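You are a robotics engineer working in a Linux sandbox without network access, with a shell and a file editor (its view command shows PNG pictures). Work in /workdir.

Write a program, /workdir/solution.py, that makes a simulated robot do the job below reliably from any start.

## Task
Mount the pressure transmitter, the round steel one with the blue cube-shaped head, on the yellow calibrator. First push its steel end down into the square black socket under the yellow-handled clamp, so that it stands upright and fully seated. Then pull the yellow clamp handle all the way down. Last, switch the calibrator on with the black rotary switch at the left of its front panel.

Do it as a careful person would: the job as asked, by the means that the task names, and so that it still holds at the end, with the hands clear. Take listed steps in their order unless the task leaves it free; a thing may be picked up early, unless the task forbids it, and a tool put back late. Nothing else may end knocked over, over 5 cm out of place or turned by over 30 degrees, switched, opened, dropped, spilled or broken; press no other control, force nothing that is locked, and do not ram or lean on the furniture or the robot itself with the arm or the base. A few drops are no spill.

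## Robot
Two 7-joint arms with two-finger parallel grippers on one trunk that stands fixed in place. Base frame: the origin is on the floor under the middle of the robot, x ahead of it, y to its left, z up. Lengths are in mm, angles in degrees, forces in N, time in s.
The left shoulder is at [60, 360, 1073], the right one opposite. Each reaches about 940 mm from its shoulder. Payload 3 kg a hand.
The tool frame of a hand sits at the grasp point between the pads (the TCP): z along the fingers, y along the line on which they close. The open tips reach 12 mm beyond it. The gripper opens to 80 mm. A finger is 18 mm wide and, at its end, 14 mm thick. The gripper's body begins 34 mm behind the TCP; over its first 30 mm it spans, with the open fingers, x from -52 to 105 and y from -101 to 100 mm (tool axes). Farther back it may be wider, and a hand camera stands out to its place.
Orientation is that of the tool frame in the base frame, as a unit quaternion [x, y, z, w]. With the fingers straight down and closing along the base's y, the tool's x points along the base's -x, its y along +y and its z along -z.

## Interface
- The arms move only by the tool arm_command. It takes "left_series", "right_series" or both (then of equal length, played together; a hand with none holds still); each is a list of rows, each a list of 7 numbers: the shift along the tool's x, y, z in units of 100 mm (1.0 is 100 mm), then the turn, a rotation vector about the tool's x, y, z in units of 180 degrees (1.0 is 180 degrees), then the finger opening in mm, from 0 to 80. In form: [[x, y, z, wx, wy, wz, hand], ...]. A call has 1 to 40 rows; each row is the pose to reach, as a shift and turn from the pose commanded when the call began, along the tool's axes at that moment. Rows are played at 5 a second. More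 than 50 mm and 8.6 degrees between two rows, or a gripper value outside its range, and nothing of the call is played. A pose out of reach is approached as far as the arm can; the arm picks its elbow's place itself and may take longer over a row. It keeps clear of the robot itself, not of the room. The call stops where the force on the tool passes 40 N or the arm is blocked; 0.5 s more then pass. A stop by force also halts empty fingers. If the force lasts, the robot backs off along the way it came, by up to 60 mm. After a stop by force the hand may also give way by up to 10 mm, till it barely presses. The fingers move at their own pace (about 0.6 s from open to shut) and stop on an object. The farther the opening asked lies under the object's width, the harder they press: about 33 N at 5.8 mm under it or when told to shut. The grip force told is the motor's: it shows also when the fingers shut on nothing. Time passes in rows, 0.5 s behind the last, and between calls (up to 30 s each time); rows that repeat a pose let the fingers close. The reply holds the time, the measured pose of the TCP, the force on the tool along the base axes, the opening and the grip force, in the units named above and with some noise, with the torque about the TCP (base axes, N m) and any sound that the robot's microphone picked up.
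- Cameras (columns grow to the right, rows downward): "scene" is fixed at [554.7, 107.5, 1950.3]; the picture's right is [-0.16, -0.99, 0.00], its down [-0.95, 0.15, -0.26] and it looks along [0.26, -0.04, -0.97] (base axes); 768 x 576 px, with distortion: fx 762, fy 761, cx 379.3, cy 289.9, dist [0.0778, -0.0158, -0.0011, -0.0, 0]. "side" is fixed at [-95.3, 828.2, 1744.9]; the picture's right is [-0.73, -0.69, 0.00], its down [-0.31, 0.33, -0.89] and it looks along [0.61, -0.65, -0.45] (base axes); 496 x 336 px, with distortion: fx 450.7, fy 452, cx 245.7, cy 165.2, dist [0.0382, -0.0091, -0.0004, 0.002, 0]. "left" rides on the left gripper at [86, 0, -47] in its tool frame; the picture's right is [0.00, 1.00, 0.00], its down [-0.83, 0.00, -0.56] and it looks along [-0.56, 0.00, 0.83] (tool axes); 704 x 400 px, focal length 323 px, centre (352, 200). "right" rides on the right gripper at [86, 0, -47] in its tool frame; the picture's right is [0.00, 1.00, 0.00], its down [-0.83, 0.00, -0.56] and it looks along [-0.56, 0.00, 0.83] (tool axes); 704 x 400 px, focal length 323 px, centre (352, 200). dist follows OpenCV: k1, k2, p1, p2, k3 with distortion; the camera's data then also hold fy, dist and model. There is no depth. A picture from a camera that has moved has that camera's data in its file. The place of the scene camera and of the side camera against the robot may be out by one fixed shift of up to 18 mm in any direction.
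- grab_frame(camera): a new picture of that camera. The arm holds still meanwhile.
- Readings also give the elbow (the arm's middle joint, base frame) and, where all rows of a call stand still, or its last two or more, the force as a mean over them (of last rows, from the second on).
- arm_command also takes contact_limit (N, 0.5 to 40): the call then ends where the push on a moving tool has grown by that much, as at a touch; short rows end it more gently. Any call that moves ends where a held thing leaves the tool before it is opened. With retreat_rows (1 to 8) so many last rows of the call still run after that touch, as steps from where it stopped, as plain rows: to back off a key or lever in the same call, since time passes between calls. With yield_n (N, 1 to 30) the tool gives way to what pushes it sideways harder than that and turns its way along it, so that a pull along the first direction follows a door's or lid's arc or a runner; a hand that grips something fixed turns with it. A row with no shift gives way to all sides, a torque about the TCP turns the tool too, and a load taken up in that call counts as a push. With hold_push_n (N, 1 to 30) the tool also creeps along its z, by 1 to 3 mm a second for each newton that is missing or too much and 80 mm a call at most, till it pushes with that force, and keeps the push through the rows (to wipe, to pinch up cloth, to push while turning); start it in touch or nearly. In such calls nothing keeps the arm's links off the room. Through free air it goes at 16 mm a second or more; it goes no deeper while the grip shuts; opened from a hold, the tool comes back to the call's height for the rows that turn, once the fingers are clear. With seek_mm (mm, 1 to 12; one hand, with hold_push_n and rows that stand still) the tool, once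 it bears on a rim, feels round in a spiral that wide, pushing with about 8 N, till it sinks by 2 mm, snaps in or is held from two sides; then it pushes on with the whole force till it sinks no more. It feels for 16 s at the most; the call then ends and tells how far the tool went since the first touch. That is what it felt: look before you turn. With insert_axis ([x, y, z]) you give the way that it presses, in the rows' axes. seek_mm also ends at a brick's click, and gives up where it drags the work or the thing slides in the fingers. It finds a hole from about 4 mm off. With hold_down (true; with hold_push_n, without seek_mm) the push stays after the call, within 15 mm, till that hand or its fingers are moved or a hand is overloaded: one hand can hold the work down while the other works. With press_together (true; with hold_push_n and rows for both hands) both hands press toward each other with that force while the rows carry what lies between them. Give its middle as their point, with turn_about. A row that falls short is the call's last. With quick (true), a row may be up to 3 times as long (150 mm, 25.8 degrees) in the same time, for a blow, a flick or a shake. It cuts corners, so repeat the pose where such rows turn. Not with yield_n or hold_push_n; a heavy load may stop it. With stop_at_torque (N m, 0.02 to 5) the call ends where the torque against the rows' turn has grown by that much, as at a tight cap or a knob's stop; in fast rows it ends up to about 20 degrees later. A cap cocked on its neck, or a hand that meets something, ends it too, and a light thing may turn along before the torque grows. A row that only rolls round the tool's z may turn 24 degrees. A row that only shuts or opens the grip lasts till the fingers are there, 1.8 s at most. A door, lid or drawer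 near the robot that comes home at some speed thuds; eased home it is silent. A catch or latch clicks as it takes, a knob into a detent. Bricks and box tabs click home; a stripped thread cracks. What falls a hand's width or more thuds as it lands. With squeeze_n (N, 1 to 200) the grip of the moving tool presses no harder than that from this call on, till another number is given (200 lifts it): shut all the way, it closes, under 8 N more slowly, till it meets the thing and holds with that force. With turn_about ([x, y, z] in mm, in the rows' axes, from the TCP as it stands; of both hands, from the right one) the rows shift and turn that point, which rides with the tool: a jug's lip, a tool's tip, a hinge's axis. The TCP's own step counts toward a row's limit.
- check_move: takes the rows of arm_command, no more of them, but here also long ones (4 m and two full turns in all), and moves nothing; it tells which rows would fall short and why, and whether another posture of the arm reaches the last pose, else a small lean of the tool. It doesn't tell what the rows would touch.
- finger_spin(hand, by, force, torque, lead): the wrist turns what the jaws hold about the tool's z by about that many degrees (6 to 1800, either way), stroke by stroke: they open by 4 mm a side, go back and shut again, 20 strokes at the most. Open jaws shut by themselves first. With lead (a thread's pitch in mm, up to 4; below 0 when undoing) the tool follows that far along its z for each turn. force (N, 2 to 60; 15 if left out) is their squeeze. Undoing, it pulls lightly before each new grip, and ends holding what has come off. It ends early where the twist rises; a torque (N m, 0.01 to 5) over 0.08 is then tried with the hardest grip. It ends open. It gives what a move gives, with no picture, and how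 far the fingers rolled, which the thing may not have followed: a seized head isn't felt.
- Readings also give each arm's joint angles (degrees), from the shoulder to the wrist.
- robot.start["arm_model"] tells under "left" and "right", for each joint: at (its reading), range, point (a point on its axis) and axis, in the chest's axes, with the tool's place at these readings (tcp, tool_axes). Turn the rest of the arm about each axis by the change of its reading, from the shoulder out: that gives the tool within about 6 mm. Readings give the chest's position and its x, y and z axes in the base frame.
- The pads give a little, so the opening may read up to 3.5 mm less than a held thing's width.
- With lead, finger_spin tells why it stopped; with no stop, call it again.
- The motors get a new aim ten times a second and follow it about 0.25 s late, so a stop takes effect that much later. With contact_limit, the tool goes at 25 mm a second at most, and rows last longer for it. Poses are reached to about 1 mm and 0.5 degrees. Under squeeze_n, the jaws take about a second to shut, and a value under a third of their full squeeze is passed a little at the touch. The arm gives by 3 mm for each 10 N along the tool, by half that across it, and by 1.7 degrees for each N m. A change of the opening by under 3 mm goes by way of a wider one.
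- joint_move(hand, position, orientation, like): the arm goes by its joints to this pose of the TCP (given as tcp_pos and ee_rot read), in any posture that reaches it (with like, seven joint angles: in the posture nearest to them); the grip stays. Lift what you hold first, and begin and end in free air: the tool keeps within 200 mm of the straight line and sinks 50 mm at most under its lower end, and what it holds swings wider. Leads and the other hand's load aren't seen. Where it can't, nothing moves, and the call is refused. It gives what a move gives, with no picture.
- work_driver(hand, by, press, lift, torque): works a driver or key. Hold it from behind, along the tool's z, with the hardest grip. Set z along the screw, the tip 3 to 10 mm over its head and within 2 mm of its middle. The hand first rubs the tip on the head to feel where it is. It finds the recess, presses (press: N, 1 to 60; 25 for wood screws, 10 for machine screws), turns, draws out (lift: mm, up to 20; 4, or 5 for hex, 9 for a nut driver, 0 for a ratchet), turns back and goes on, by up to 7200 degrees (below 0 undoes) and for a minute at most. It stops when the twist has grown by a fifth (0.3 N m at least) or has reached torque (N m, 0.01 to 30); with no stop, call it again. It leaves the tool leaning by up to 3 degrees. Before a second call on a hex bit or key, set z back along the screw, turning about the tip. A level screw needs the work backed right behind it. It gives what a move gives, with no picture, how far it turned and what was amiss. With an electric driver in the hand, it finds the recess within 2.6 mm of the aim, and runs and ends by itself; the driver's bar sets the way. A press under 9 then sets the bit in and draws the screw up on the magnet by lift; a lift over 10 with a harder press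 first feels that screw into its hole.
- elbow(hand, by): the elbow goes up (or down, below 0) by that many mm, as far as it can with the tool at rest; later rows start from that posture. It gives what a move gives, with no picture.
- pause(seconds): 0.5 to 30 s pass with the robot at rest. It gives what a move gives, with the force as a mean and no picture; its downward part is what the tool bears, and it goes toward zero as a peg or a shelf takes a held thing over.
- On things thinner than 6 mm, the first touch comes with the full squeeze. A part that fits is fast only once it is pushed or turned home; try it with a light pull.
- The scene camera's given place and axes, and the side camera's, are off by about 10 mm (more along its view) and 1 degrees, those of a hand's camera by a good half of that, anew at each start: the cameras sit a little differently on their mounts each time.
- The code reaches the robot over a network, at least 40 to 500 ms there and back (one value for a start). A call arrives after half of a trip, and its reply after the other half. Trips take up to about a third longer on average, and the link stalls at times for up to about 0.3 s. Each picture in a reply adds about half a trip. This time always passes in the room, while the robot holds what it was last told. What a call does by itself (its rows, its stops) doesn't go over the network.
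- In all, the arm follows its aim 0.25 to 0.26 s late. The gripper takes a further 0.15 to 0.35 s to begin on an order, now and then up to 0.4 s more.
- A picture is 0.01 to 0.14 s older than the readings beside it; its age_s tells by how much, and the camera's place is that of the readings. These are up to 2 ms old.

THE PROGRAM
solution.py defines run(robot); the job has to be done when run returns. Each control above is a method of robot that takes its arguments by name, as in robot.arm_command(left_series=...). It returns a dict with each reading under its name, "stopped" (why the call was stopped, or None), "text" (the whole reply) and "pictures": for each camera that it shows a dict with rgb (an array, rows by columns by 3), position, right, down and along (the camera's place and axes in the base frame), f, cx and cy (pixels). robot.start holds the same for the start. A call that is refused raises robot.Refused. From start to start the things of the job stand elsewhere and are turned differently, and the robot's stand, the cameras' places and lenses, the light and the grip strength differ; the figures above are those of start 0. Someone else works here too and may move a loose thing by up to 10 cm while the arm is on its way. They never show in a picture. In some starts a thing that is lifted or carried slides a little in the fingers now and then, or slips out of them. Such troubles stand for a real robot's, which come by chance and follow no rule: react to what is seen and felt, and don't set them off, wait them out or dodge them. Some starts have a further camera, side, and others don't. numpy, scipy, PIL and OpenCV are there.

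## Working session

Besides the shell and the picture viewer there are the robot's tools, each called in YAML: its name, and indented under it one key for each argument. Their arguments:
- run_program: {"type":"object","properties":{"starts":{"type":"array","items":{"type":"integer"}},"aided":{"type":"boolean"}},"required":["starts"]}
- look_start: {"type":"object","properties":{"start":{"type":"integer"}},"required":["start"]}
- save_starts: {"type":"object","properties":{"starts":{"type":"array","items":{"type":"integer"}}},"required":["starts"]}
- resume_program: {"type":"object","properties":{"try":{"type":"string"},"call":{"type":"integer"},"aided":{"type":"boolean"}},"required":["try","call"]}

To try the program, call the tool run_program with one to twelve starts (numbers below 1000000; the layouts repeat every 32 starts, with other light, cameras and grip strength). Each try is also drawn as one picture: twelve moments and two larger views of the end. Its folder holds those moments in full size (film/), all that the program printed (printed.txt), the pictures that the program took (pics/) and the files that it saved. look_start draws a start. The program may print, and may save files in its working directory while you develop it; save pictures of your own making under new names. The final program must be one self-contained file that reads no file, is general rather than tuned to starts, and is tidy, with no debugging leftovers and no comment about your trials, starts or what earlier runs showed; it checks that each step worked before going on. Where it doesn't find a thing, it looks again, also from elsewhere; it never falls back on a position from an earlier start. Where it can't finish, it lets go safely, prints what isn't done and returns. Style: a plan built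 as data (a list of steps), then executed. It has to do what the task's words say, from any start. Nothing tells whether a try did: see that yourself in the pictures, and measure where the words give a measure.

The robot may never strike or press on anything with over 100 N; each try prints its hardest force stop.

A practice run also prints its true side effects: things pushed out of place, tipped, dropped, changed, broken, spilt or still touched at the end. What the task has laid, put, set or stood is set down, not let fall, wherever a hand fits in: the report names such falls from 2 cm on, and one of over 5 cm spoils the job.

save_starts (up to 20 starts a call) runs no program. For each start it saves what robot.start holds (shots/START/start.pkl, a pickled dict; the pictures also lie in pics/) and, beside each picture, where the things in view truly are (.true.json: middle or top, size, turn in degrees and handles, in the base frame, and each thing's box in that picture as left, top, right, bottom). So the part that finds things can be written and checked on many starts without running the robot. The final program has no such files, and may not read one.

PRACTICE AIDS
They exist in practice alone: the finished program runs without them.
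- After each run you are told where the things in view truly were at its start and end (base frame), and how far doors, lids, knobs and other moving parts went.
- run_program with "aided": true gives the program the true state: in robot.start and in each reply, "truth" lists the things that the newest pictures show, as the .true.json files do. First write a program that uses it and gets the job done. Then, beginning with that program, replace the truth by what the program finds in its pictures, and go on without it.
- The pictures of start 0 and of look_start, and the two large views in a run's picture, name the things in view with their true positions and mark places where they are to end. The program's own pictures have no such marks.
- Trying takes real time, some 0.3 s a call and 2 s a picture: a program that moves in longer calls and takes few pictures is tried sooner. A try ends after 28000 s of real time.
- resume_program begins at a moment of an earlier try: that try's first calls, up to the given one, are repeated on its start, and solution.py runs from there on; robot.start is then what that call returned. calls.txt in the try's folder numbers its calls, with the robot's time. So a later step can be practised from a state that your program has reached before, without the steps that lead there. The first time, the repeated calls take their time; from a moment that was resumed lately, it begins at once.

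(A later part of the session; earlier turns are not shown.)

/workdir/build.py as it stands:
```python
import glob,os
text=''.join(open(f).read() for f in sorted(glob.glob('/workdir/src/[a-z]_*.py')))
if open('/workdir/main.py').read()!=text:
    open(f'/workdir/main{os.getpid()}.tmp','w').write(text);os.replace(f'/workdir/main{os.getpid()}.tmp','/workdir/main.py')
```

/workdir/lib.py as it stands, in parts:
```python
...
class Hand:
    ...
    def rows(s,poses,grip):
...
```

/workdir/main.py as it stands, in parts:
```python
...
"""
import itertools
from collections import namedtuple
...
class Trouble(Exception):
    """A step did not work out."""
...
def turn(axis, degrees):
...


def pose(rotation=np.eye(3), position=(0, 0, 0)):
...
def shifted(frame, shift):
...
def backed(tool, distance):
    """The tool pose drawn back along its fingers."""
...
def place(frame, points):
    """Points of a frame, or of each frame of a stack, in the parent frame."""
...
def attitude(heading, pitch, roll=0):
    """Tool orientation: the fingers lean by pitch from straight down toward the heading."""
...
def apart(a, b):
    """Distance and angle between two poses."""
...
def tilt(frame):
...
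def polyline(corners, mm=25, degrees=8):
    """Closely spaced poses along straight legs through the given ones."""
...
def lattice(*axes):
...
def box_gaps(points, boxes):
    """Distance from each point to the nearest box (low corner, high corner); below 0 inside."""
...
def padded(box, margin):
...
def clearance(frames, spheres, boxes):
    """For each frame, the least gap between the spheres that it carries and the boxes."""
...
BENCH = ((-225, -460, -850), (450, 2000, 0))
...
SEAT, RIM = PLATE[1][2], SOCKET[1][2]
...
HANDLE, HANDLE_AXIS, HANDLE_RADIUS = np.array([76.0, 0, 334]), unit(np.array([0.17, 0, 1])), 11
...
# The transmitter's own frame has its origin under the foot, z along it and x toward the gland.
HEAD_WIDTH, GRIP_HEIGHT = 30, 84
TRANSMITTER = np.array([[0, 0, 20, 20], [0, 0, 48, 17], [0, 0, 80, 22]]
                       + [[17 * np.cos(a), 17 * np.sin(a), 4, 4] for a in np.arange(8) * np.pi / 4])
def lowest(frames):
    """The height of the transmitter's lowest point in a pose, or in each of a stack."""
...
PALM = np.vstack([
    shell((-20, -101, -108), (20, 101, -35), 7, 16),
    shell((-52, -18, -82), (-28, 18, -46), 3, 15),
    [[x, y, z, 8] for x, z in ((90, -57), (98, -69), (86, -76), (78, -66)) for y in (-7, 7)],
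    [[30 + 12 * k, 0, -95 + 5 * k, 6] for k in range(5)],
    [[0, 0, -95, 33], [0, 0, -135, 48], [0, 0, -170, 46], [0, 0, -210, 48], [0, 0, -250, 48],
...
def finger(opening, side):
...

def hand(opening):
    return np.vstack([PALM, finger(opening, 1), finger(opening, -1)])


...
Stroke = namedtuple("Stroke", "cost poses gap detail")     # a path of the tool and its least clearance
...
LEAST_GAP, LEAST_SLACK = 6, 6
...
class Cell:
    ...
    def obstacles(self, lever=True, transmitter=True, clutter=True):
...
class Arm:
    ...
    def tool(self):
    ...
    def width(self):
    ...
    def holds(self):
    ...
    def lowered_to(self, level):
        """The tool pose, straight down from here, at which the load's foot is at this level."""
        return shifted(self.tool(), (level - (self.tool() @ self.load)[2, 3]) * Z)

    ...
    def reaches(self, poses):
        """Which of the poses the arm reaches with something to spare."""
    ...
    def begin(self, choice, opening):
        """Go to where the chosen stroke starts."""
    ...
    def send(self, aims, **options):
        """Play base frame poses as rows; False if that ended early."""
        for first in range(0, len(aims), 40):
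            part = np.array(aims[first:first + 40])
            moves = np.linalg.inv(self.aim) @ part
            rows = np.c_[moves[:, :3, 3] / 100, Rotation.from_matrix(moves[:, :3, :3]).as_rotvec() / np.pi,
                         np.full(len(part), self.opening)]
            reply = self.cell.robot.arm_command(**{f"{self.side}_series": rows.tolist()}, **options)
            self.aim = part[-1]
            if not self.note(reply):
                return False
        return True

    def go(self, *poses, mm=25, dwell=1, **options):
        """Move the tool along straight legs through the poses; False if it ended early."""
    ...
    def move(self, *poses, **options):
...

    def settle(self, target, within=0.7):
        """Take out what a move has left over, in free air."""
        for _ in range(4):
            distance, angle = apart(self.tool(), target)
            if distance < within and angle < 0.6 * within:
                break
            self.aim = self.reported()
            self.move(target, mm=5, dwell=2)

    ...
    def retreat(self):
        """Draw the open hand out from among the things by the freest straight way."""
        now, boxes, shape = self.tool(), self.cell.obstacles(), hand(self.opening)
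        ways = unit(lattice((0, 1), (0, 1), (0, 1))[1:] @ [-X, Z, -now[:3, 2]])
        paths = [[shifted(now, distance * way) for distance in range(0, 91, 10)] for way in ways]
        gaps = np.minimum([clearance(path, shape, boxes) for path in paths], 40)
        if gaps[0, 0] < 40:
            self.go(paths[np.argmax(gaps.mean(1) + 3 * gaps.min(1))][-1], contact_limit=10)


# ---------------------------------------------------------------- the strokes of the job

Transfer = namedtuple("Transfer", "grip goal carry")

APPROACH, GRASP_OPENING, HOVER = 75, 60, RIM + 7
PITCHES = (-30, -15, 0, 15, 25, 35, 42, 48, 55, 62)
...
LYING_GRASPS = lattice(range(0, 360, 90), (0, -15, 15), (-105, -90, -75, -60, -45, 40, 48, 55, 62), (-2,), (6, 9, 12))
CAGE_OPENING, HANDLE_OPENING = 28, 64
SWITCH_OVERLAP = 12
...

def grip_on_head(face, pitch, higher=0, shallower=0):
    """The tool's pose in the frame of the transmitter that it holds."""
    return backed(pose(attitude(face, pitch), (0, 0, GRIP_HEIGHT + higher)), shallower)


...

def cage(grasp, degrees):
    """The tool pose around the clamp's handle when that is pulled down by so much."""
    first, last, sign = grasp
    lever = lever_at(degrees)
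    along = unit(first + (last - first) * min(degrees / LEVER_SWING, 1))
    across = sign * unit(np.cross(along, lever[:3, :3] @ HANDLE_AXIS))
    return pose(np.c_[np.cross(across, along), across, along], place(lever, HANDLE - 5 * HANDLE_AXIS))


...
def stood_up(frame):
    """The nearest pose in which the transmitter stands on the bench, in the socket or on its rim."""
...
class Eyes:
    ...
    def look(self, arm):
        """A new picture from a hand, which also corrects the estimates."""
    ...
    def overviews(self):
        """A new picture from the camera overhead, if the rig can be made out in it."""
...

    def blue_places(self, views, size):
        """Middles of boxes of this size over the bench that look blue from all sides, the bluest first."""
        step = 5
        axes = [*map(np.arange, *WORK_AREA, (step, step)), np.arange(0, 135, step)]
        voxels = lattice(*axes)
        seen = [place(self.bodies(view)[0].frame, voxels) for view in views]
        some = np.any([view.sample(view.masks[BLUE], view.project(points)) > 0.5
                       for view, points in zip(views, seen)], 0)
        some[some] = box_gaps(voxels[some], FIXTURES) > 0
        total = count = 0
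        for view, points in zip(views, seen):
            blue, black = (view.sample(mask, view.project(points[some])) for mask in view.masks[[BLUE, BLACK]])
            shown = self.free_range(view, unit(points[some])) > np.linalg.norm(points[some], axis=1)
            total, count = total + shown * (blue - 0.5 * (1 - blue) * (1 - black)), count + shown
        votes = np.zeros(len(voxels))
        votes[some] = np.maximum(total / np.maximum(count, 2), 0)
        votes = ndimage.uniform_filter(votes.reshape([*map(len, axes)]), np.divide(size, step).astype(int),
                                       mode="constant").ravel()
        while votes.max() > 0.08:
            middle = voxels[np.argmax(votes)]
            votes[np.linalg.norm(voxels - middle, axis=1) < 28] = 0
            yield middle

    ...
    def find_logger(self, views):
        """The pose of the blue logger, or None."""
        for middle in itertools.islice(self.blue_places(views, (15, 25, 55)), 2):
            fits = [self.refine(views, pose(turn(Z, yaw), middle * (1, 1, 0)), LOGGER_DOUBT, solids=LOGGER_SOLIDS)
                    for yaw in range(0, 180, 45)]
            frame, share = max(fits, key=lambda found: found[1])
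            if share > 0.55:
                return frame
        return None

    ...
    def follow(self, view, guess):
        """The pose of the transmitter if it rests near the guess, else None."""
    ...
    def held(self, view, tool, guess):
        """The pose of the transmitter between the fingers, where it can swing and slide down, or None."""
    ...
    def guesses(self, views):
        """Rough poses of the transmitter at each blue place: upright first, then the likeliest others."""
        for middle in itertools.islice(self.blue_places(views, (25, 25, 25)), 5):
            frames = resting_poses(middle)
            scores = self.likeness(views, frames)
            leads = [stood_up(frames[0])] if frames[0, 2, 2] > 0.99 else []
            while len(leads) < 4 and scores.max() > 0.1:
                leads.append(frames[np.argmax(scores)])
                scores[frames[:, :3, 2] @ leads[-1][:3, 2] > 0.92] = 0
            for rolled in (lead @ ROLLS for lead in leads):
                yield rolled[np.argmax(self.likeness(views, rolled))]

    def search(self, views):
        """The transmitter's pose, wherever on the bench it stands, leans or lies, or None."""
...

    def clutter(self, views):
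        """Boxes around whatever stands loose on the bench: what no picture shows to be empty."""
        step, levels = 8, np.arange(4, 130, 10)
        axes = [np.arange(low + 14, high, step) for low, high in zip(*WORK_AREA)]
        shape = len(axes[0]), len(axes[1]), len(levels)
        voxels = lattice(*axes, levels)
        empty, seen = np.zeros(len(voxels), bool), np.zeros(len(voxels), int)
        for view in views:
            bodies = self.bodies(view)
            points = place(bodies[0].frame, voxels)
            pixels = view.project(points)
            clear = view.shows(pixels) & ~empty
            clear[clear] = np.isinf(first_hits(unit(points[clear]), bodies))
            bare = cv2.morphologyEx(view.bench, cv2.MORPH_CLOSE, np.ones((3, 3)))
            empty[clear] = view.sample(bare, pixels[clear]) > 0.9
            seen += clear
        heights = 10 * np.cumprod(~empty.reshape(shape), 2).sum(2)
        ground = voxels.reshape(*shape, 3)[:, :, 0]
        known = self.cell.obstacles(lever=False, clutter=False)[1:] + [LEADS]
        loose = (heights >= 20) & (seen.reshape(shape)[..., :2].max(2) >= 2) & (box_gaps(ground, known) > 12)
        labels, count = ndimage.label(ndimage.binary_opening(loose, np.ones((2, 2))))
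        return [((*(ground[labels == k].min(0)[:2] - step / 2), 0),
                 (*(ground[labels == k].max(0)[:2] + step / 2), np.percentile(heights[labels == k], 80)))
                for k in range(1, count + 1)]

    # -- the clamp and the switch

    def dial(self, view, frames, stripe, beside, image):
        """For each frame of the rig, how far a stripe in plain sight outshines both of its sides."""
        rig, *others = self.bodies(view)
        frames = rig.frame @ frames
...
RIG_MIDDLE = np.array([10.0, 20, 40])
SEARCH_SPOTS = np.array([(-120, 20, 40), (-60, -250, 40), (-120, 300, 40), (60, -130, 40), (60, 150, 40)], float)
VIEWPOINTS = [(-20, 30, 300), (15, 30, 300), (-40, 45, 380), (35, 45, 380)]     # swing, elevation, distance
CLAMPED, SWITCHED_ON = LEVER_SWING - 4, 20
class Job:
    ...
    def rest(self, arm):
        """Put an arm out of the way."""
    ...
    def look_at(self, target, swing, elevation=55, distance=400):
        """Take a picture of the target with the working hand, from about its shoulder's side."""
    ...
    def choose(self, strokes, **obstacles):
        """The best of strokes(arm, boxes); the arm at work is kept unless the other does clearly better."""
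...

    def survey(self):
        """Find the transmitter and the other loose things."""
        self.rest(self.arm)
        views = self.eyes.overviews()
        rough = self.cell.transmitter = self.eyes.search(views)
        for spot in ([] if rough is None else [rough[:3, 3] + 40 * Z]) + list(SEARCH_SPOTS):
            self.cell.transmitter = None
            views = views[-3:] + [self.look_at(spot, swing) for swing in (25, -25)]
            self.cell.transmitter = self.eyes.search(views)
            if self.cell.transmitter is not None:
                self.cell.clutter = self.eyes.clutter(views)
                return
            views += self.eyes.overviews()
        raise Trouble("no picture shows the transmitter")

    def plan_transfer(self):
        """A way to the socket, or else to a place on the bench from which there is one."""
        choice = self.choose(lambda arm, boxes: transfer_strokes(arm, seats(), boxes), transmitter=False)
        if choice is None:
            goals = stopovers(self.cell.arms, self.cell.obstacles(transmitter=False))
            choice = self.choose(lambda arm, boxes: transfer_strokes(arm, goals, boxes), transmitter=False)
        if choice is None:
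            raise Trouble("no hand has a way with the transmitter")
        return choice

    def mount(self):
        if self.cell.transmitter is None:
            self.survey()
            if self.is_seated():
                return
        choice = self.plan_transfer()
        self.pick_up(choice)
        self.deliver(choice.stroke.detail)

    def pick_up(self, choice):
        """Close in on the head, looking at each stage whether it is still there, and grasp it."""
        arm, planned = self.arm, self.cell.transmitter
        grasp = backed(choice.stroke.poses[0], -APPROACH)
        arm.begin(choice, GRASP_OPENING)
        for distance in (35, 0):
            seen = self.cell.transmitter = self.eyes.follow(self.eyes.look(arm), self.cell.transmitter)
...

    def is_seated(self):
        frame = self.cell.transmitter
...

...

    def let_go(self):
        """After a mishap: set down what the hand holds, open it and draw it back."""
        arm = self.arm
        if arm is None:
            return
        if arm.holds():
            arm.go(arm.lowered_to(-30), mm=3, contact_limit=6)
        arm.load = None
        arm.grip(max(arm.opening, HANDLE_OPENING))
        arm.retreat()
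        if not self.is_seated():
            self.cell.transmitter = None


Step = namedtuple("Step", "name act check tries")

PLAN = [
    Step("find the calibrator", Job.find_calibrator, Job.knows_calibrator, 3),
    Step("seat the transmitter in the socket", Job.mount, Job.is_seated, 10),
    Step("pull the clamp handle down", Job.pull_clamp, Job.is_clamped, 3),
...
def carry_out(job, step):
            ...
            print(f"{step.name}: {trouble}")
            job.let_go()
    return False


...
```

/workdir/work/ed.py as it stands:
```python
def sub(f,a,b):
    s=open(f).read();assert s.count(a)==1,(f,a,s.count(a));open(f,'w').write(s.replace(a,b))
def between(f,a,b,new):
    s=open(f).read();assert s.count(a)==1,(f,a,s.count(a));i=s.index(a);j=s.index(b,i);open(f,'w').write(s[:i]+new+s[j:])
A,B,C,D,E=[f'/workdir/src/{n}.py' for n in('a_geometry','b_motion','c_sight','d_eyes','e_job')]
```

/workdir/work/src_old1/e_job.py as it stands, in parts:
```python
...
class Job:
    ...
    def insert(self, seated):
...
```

View /workdir/work/a.png

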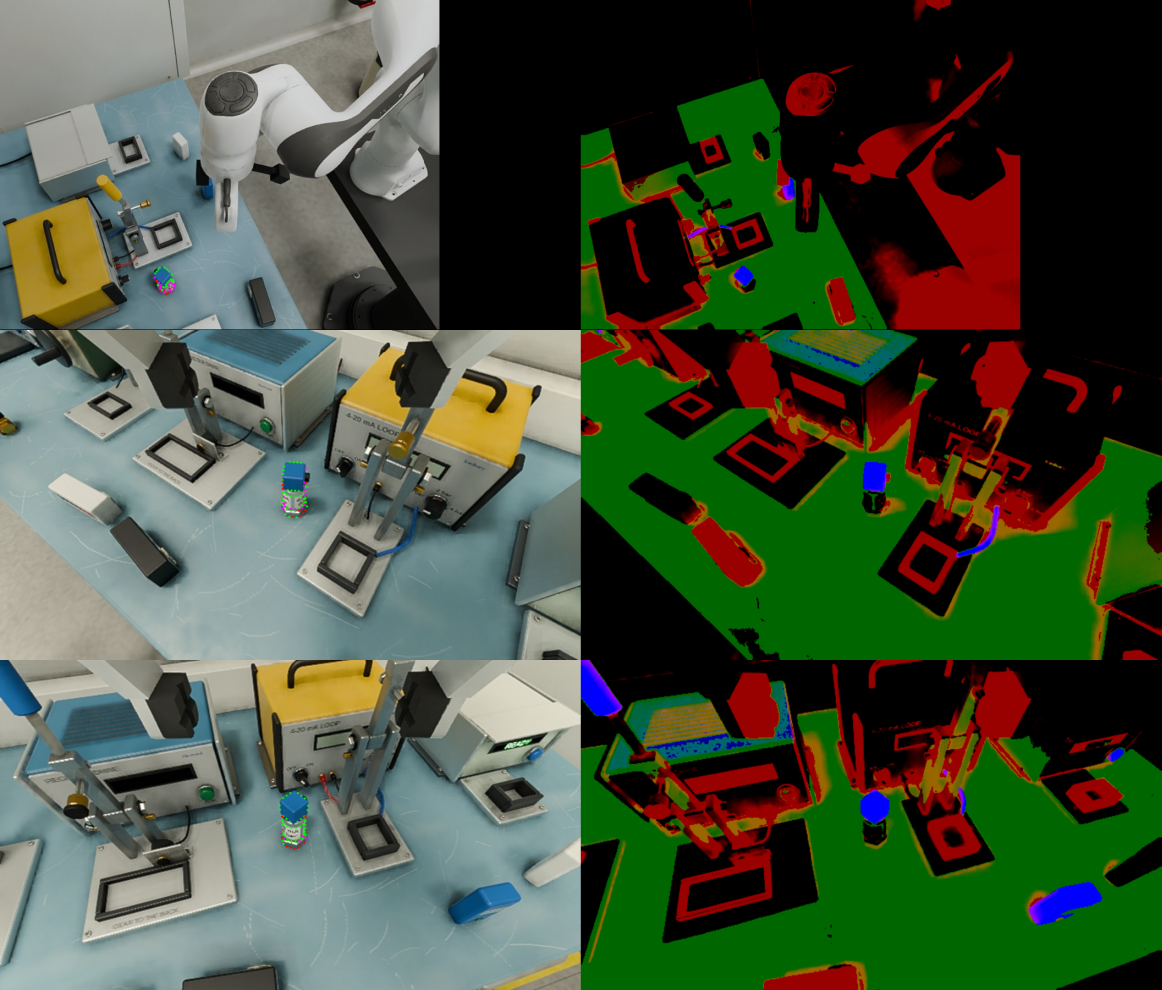

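```bash
cd /workdir && PYTHONPATH=work python - <<'E'
from ed import *
# sight
sub(D,'''    def blue_places(self, views, size):
        """Middles of boxes of this size over the bench that look blue from all sides, the bluest first."""''','''    def blue_places(self, views, spread):
        """Places over the bench that look blue from all sides about so far around, the bluest first."""''')
sub(D,'''        votes = ndimage.uniform_filter(votes.reshape([*map(len, axes)]), np.divide(size, step).astype(int),
                                       mode="constant").ravel()''','''        votes = ndimage.gaussian_filter(votes.reshape([*map(len, axes)]), np.divide(spread, step), mode="constant")
        votes = votes.ravel()''')
sub(D,"(15, 25, 55)","(7, 9, 18)");sub(D,"(25, 25, 25)","(9, 9, 11)");sub(D,"votes.max() > 0.08","votes.max() > 0.06")
sub(D,'''    def clutter''','''    def find_things(self, views):
        """Look for the blue logger and then for the transmitter; False if that is not found."""
        self.cell.logger = self.cell.transmitter = None
        self.cell.logger = self.find_logger(views)
        self.cell.transmitter = self.search(views)
        return self.cell.transmitter is not None

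    def clutter''')
sub(D,"np.arange(4, 130, 10)","np.arange(4, 100, 10)")
between(D,'''        labels, count = ndimage.label''','''    # -- the clamp and''','''        boxes = []
        for tall, share in ((loose, 25), (loose & (heights > 60), 80)):
            labels, count = ndimage.label(ndimage.binary_opening(tall, np.ones((2, 2))))
            for patch in (labels == k for k in range(1, count + 1)):
                low, high = padded((ground[patch].min(0), ground[patch].max(0)), step / 2)
                boxes.append(((*low[:2], 0), (*high[:2], max(np.percentile(heights[patch], share), 60))))
        return boxes

''')
# shape
sub(A,'''def hand(opening):
    return np.vstack([PALM, finger(opening, 1), finger(opening, -1)])''','''def hand(opening, slimmer=0):
    return np.vstack([PALM, *(finger(opening, side) - (0, 0, 0, slimmer) for side in (1, -1))])''')
sub(A,"HEAD_WIDTH, GRIP_HEIGHT = 30, 84","HEAD_WIDTH, HEAD_BOTTOM, BODY_RADIUS, CENTRE = 30, 66, 20, np.array([0, 0, 48.0])")
# motion
between(B,"        paths = [[shifted(now","# ---------------------------------------------------------------- the strokes",'''        paths = [[shifted(now, distance * way) for distance in range(0, 131, 10)] for way in ways]
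        gaps = np.minimum([clearance(path, shape, boxes) for path in paths], 40)
        if gaps[0, 0] < 40 or now[2, 3] < 200:
            self.go(paths[np.argmax(gaps.mean(1) + 3 * gaps.min(1) + 5 * ways[:, 2])][-1], contact_limit=10)


''')
between(B,"APPROACH, GRASP_OPENING, HOVER","CAGE_OPENING, HANDLE",'''APPROACH, GRASP_OPENING, HOVER = 75, 60, RIM + 15
GRASPING_HAND = hand(GRASP_OPENING, slimmer=3)
PITCHES = (-30, -15, 0, 15, 25, 35, 42, 48, 55, 62)
FACES, TWISTS = range(0, 360, 90), (0, -15, 15)
# Grasps in the transmitter's frame: twist against the face, face, pitch, height, distance short of the axis
UPRIGHT_GRASPS = lattice(TWISTS, FACES, PITCHES, (84, 88), (0,))
FALLEN_GRASPS = lattice(TWISTS, FACES, (-110, -90, -75, -60, -45, 42, 48, 55, 62, 75, 90), (82,), (4, 8, 12))
BODY_GRASPS = lattice((0,), range(0, 360, 15), (-110, -90, -70, 70, 90, 110), (44,), (4,))
''')
between(B,"def grip_on_head","def cage(",'''def grip_on(face, pitch, height, short):
    """The tool's pose in the frame of the transmitter that it holds."""
    return backed(pose(attitude(face, pitch), height * Z), short)


def grip_cost(face, pitch, height, short):
    """Best is a full grip on the head's plain faces, with the hand leaning as it has to at the socket."""
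    if height < HEAD_BOTTOM:
        return 18
    return min(0.15 * abs(pitch - 40), 12) + 6 * (face % 180 != 0) + 0.9 * abs(height - 84) + 0.6 * short


def usable(arm, tools, boxes):
    """Which tool poses are in reach and free to be approached."""
    tools = np.array(tools)
    _, first, back = np.unique(tools.round(2) + 0.0, axis=0, return_index=True, return_inverse=True)
    free = np.ones(len(first), bool)
    for distance in np.linspace(0, APPROACH, 4):
        free[free] = clearance(tools[first][free] @ pose(position=-distance * Z), GRASPING_HAND, boxes) >= LEAST_GAP
    free[free] = arm.reaches(tools[first][free])
    return free[back.ravel()]


def grasps(arm, boxes):
    """(cost, tool pose, grip) for taking the transmitter; shutting fingers turn its head square to themselves."""
    if arm.load is not None:
        return [(0, arm.tool(), np.linalg.inv(arm.load))]
    source = arm.cell.transmitter
    options = [BODY_GRASPS] + [UPRIGHT_GRASPS] * bool(tilt(source) < 60) + [FALLEN_GRASPS] * bool(tilt(source) > 30)
    found = [(grip_cost(*grip) + 0.23 * abs(twist), source @ pose(turn(Z, twist)) @ grip_on(*grip), grip_on(*grip))
             for twist, *grip in np.concatenate(options)]
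    good = itertools.compress(found, usable(arm, [tool for _, tool, _ in found], boxes))
    return sorted(good, key=lambda grasp: grasp[0])[:60]


def hovering(tool, load=np.eye(4)):
    """The tool pose, straight above this one, at which the load clears the socket."""
    return shifted(tool, max(HOVER - lowest(tool @ load), 0) * Z)


def carry_routes(start, end):
    """Ways for the tool from over the grasp to over the goal: the low and short ones first."""
    yield 0, [start, end]
    for extra, rise in ((1, 0), (3, 60)):
        height = max(start[2, 3], end[2, 3]) + rise
        raised = shifted(start, (height - start[2, 3]) * Z)
        yield extra, [raised, shifted(end, (height - end[2, 3]) * Z), end]
        for front in (-75, -125):
            before = shifted(end, (front - end[0, 3], 0, 0))
            entry = [shifted(before, (height - end[2, 3]) * Z), before, end]
            yield extra, [raised, *entry]
            if raised[0, 3] > front:
                yield extra, [raised, shifted(raised, (front - raised[0, 3], 0, 0)), *entry]


def transfer_strokes(arm, starts, goals, boxes):
    """Ways for the arm to bring the transmitter from one of the grasps to one of the (cost, pose) goals."""
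    pairs = [(cost + extra, start, grip, goal) for cost, start, grip in starts for extra, goal in goals]
    if not pairs:
        return []
    ends = [goal @ grip for _, _, grip, goal in pairs]
    costs = [pair[0] + 0.015 * apart(pair[1], end)[1] + 3 * abs(end[0, 1]) for pair, end in zip(pairs, ends)]
    cheapest = np.argsort(costs)[:1500]
    approach = APPROACH if arm.load is None else 0
    strokes = []
    for k in cheapest[usable(arm, [ends[k] for k in cheapest], boxes)][:70]:
        (_, start, grip, goal), cost, end = pairs[k], costs[k], ends[k]
        load = np.linalg.inv(grip)
        spheres = np.c_[place(load, TRANSMITTER[:, :3]), TRANSMITTER[:, 3]]
        in_and_out = np.r_[polyline([backed(start, approach), start]), polyline([end, backed(end, APPROACH)])]
        limit = min(clearance(in_and_out, GRASPING_HAND, boxes).min(), 17)
        found = []
        for extra, carry in carry_routes(hovering(start, load), hovering(end, load)):
            gap = min(limit, clearance(polyline([start, *carry]), hand(2 * BODY_RADIUS, slimmer=3), boxes).min(),
                      clearance(polyline(carry, 12), spheres, boxes).min() + 3)
            found.append((gap - extra, gap, extra, carry))
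            if gap >= limit:
                break
        _, gap, extra, carry = max(found, key=lambda entry: entry[0])
        poses = polyline([backed(start, approach), start, *carry, end, backed(end, APPROACH)], 40, 15)
        strokes.append(Stroke(cost + extra, poses, gap, Transfer(grip, goal, carry)))
    return strokes


def free_spots(boxes):
    """Places on the bench in front of the socket, the freest first."""
    spots = lattice((-105, -150), range(-100, 201, 50), (0,))
    room = box_gaps(spots + 30 * Z, [box for box in boxes if box is not BENCH])
    return spots[np.argsort(-np.minimum(room, 75) + 0.05 * np.abs(spots[:, 1] - 60))[:5]]


def stopovers(arms, boxes, lean, rolls):
    """(cost, pose) for standing or laying the transmitter down; cheap if an arm can go on from there to the socket."""
    height = BODY_RADIUS if lean else CENTRE[2]
    rests = np.array([pose(turn(Z, yaw) @ turn(Y, lean), spot + height * Z) @ pose(position=-CENTRE)
                      for spot in free_spots(boxes) for yaw in range(0, 360, 30)])
    rests = rests[clearance(rests, TRANSMITTER, [box for box in boxes if box is not BENCH]) > 15]
    costs = np.full(len(rests), 20.0)
    for arm, pitch in itertools.product(arms, PITCHES):
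        grip = (0, pitch, 84, 8 if lean else 0)
        if len(rests) and usable(arm, [seat @ grip_on(*grip) for _, seat in SEATS], boxes).any():
            good = usable(arm, rests @ grip_on(*grip), boxes)
            costs[good] = np.minimum(costs[good], grip_cost(*grip))
    return [(8 + cost, rest @ pose(turn(Z, roll))) for cost, rest in zip(costs, rests) for roll in rolls]


''')
sub(B,"CAGE_OPENING, HANDLE_OPENING =","SEATS = [(0, pose(turn(Z, yaw), SEAT * Z)) for yaw in range(0, 360, 15)]\nCAGE_OPENING, HANDLE_OPENING =")
sub(B,'''        """The tool pose, straight down from here, at which the load's foot is at this level."""
        return shifted(self.tool(), (level - (self.tool() @ self.load)[2, 3]) * Z)''','''        """The tool pose, straight down from here, at which the load reaches down to this level."""
        return shifted(self.tool(), (level - lowest(self.tool() @ self.load)) * Z)''')
sub(B,'''            reply = self.cell.robot.arm_command(**{f"{self.side}_series": rows.tolist()}, **options)
''','''            try:
                reply = self.cell.robot.arm_command(**{f"{self.side}_series": rows.tolist()}, **options)
            except self.cell.robot.Refused as refusal:
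                raise Trouble(f"the {self.side} arm refused a move: {refusal}")
''')
sub(B,"def settle(self, target, within=0.7)","def settle(self, target, within=0.9)")
# job
between(E,"SEARCH_SPOTS =","VIEWPOINTS =","SEARCHES = [((-90, 20, 40), 55), ((-90, -110, 40), 75), ((-60, 150, 40), 75), ((-60, -250, 40), 60),\n            ((-120, 300, 40), 60), ((60, -130, 40), 45), ((60, 150, 40), 45)]    # target, elevation\n")
between(E,"    def survey(self)","    def is_seated",'''    def survey(self):
        """Find the transmitter, look at it more closely and map the loose things around it."""
        for target, elevation in SEARCHES:
            self.rest(self.arm)
            views = self.eyes.overviews() + [self.look_at(target, swing, elevation) for swing in (25, -25)]
            if self.eyes.find_things(views):
                target = place(self.cell.transmitter, CENTRE)
                views += [self.look_at(target, swing, 65, 330) for swing in (-45, 45)]
                if self.eyes.find_things(views):
                    self.cell.clutter = self.eyes.clutter(views)
                    return
        raise Trouble("no picture shows the transmitter")

    def plan_transfer(self):
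        """A way to the socket, or else to a place on the bench from which there is a better one."""
        def direct(arm, boxes):
            starts = [start for start in grasps(arm, boxes) if start[2][2, 3] > HEAD_BOTTOM - 10]
            return transfer_strokes(arm, starts, SEATS, boxes)

        def indirect(arm, boxes):
            starts = grasps(arm, boxes)
            return direct(arm, boxes) + [stroke for goals in rests
                                         for stroke in transfer_strokes(arm, starts, goals, boxes)]

        choice = self.choose(direct, transmitter=False)
        if choice is None or choice.score < 10:
            frame, boxes = self.cell.transmitter, self.cell.obstacles(transmitter=False)
            rests = [stopovers(self.cell.arms, boxes, 0, (0, 180))]
            if tilt(frame) > 30:
                roll = 90 * round(np.degrees(np.arctan2(frame[2, 1], -frame[2, 0])) / 90)
                rests.append(stopovers(self.cell.arms, boxes, 90, (roll,)))
            choice = self.choose(indirect, transmitter=False)
        if choice is None:
            self.cell.transmitter = None
            raise Trouble("no hand has a way with the transmitter")
        return choice

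    def mount(self):
        if self.cell.transmitter is None:
            self.survey()
            if self.is_seated():
                return
        choice = self.plan_transfer()
        self.pick_up(choice)
        self.deliver(choice.stroke.detail)

    def pick_up(self, choice):
        """Close in on the transmitter, looking at each stage whether it is still there, and grasp it."""
        arm, planned, grip = self.arm, self.cell.transmitter, choice.stroke.detail.grip
        grasp, middle = backed(choice.stroke.poses[0], -APPROACH), grip[2, 3] * Z
        arm.begin(choice, GRASP_OPENING)
        for distance in (35, 0):
            seen = self.cell.transmitter = self.eyes.follow(self.eyes.look(arm), self.cell.transmitter)
            shift = None if seen is None else place(seen, middle) - place(planned, middle)
            if seen is None or np.linalg.norm(shift) > 7 or apart(seen, planned)[1] > 15:
                raise Trouble("the transmitter is no longer as it was")
            target = backed(shifted(grasp, shift), distance)
            touched = not arm.go(target, mm=5, contact_limit=5)
            if apart(arm.tool(), target)[0] > 4:
                raise Trouble("the hand did not get to the transmitter")
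        if not touched:
            arm.settle(target, 1.5)
        arm.grip(0)
        if not HEAD_WIDTH - 4 < arm.width() < (38 if grip[2, 3] > HEAD_BOTTOM else 44):
            raise Trouble("the fingers did not get a good hold of the transmitter")
        arm.load = np.linalg.inv(grip)

    def check_load(self):
        """See how the transmitter sits in the hand now; if that is unclear, look again from higher up."""
        arm = self.arm
        for _ in range(3):
            view = self.eyes.look(arm)
            if not arm.holds():
                raise Trouble("the transmitter has slipped out of the fingers")
            seen = self.eyes.held(view, arm.tool(), self.cell.transmitter)
            if seen is not None:
                self.cell.transmitter, arm.load = seen, np.linalg.inv(arm.tool()) @ seen
                return
            arm.go(shifted(arm.tool(), 12 * Z), mm=5)
        raise Trouble("no picture shows how the transmitter sits in the hand")

    def deliver(self, transfer):
        """Carry the transmitter to its goal and set it down there, following how it shifts in the hand."""
        arm, way, tries = self.arm, list(transfer.carry), 0
        while tries < 10:
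            over, free = hovering(transfer.goal), True
            error = np.linalg.inv(over) @ self.cell.transmitter
            allowed = (1 if transfer.goal[2, 3] == SEAT else 4) + 0.3 * tries
            tries += not way
            if way:
                free = arm.go(way.pop(0), contact_limit=6)
            elif np.linalg.norm(error[:3, 3]) > allowed or tilt(error) > allowed:
                free = arm.go(over @ np.linalg.inv(arm.load), mm=5, dwell=2, contact_limit=5)
            elif self.lower(transfer.goal):
                return self.release(transfer.goal)
            if not free and arm.holds():
                arm.go(shifted(arm.tool(), 12 * Z), mm=5)
            self.check_load()
            distance, angle = apart(np.linalg.inv(arm.load), transfer.grip)
            if not free or distance > 5 or angle > 6:
                transfer, tries = self.plan_transfer().stroke.detail, tries + 1
                way = list(transfer.carry)
        raise Trouble("the transmitter could not be set in its place")

    def lower(self, goal):
        """Push the transmitter down onto the goal; False, and lifted again, if it stayed above it."""
        arm, start, level = self.arm, self.arm.tool(), lowest(goal)
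        socket = goal[2, 3] == SEAT
        if not arm.go(arm.lowered_to(level + 8), mm=3, contact_limit=4) and arm.holds() and socket:
            arm.send([arm.aim] * 2, hold_push_n=10, seek_mm=5, insert_axis=(-arm.tool()[2, :3]).tolist())
        if arm.holds():
            arm.go(arm.lowered_to(level - 8), mm=2, contact_limit=10 if socket else 4)
        self.check_load()
        if lowest(self.cell.transmitter) < level + (4 if socket else 7):
            return True
        arm.go(start, mm=5)
        return False

    def release(self, goal):
        arm, left = self.arm, self.cell.transmitter
        arm.load = None
        arm.grip(GRASP_OPENING)
        arm.move(backed(arm.tool(), APPROACH), mm=15)
        self.cell.transmitter = self.eyes.follow(self.eyes.look(arm), left if tilt(goal) > 1 else stood_up(left))

''')
between(E,"    def let_go","Step = namedtuple",'''    def let_go(self):
        """After a mishap: set what the hand holds down on the free bench, open the hand and draw it back."""
        arm = self.arm
        if arm is None or self.cell.rig is None:
            return
        if arm.holds():
            raised = hovering(arm.tool(), arm.load)
            way = free_spots(self.cell.obstacles(transmitter=False))[0] - place(raised @ arm.load, CENTRE)
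            arm.go(raised, shifted(raised, way * (1, 1, 0)), contact_limit=6)
            arm.go(arm.lowered_to(-20), mm=3, contact_limit=5)
        if arm.load is not None:
            arm.load = self.cell.transmitter = None
        arm.grip(max(arm.opening, HANDLE_OPENING))
        arm.retreat()


''')
sub(E,"Job.is_seated, 10)","Job.is_seated, 14)")
sub(E,'''            job.let_go()
''','''            with contextlib.suppress(Trouble):
                job.let_go()
''')
sub(A,"import itertools","import contextlib\nimport itertools")
E
python - <<'E'
import sys;sys.path.insert(0,'/workdir')
from dev import *
for name,G in(('up',UPRIGHT_GRASPS),('fallen',FALLEN_GRASPS),('body',BODY_GRASPS)):
    d={}
    for tw,*g in G:
        if tw==0 and g[0]==0: d[tuple(map(int,g[1:]))]=round(float(clearance([grip_on(*g)],PALM,[((-20,-20,0),(20,20,66)),((-15,-15,66),(15,15,96))])[0]),1)
    print(name,d)
E
```

```text
up {(-30, 84, 0): 17.8, (-30, 88, 0): 20.9, (-15, 84, 0): 19.6, (-15, 88, 0): 23.4, (0, 84, 0): 23.0, (0, 88, 0): 27.0, (15, 84, 0): 19.6, (15, 88, 0): 23.4, (25, 84, 0): 18.2, (25, 88, 0): 21.5, (35, 84, 0): 17.2, (35, 88, 0): 20.4, (42, 84, 0): 16.3, (42, 88, 0): 19.7, (48, 84, 0): 15.9, (48, 88, 0): 18.8, (55, 84, 0): 15.9, (55, 88, 0): 18.2, (62, 84, 0): 16.4, (62, 88, 0): 18.0}
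fallen {(-110, 82, 4): 10.0, (-110, 82, 8): 13.8, (-110, 82, 12): 17.6, (-90, 82, 4): 19.2, (-90, 82, 8): 23.1, (-90, 82, 12): 27.1, (-75, 82, 4): 21.1, (-75, 82, 8): 25.1, (-75, 82, 12): 29.0, (-60, 82, 4): 19.4, (-60, 82, 8): 23.4, (-60, 82, 12): 27.3, (-45, 82, 4): 18.5, (-45, 82, 8): 22.5, (-45, 82, 12): 26.5, (42, 82, 4): 18.6, (42, 82, 8): 22.6, (42, 82, 12): 26.6, (48, 82, 4): 18.5, (48, 82, 8): 22.5, (48, 82, 12): 26.5, (55, 82, 4): 18.8, (55, 82, 8): 22.8, (55, 82, 12): 26.8, (62, 82, 4): 19.7, (62, 82, 8): 23.6, (62, 82, 12): 27.6, (75, 82, 4): 21.1, (75, 82, 8): 25.1, (75, 82, 12): 29.0, (90, 82, 4): 19.2, (90, 82, 8): 23.1, (90, 82, 12): 27.1}
body {(-110, 44, 4): 11.8, (-90, 44, 4): 19.0, (-70, 44, 4): 12.7, (70, 44, 4): 12.7, (90, 44, 4): 19.0, (110, 44, 4): 11.8}
```

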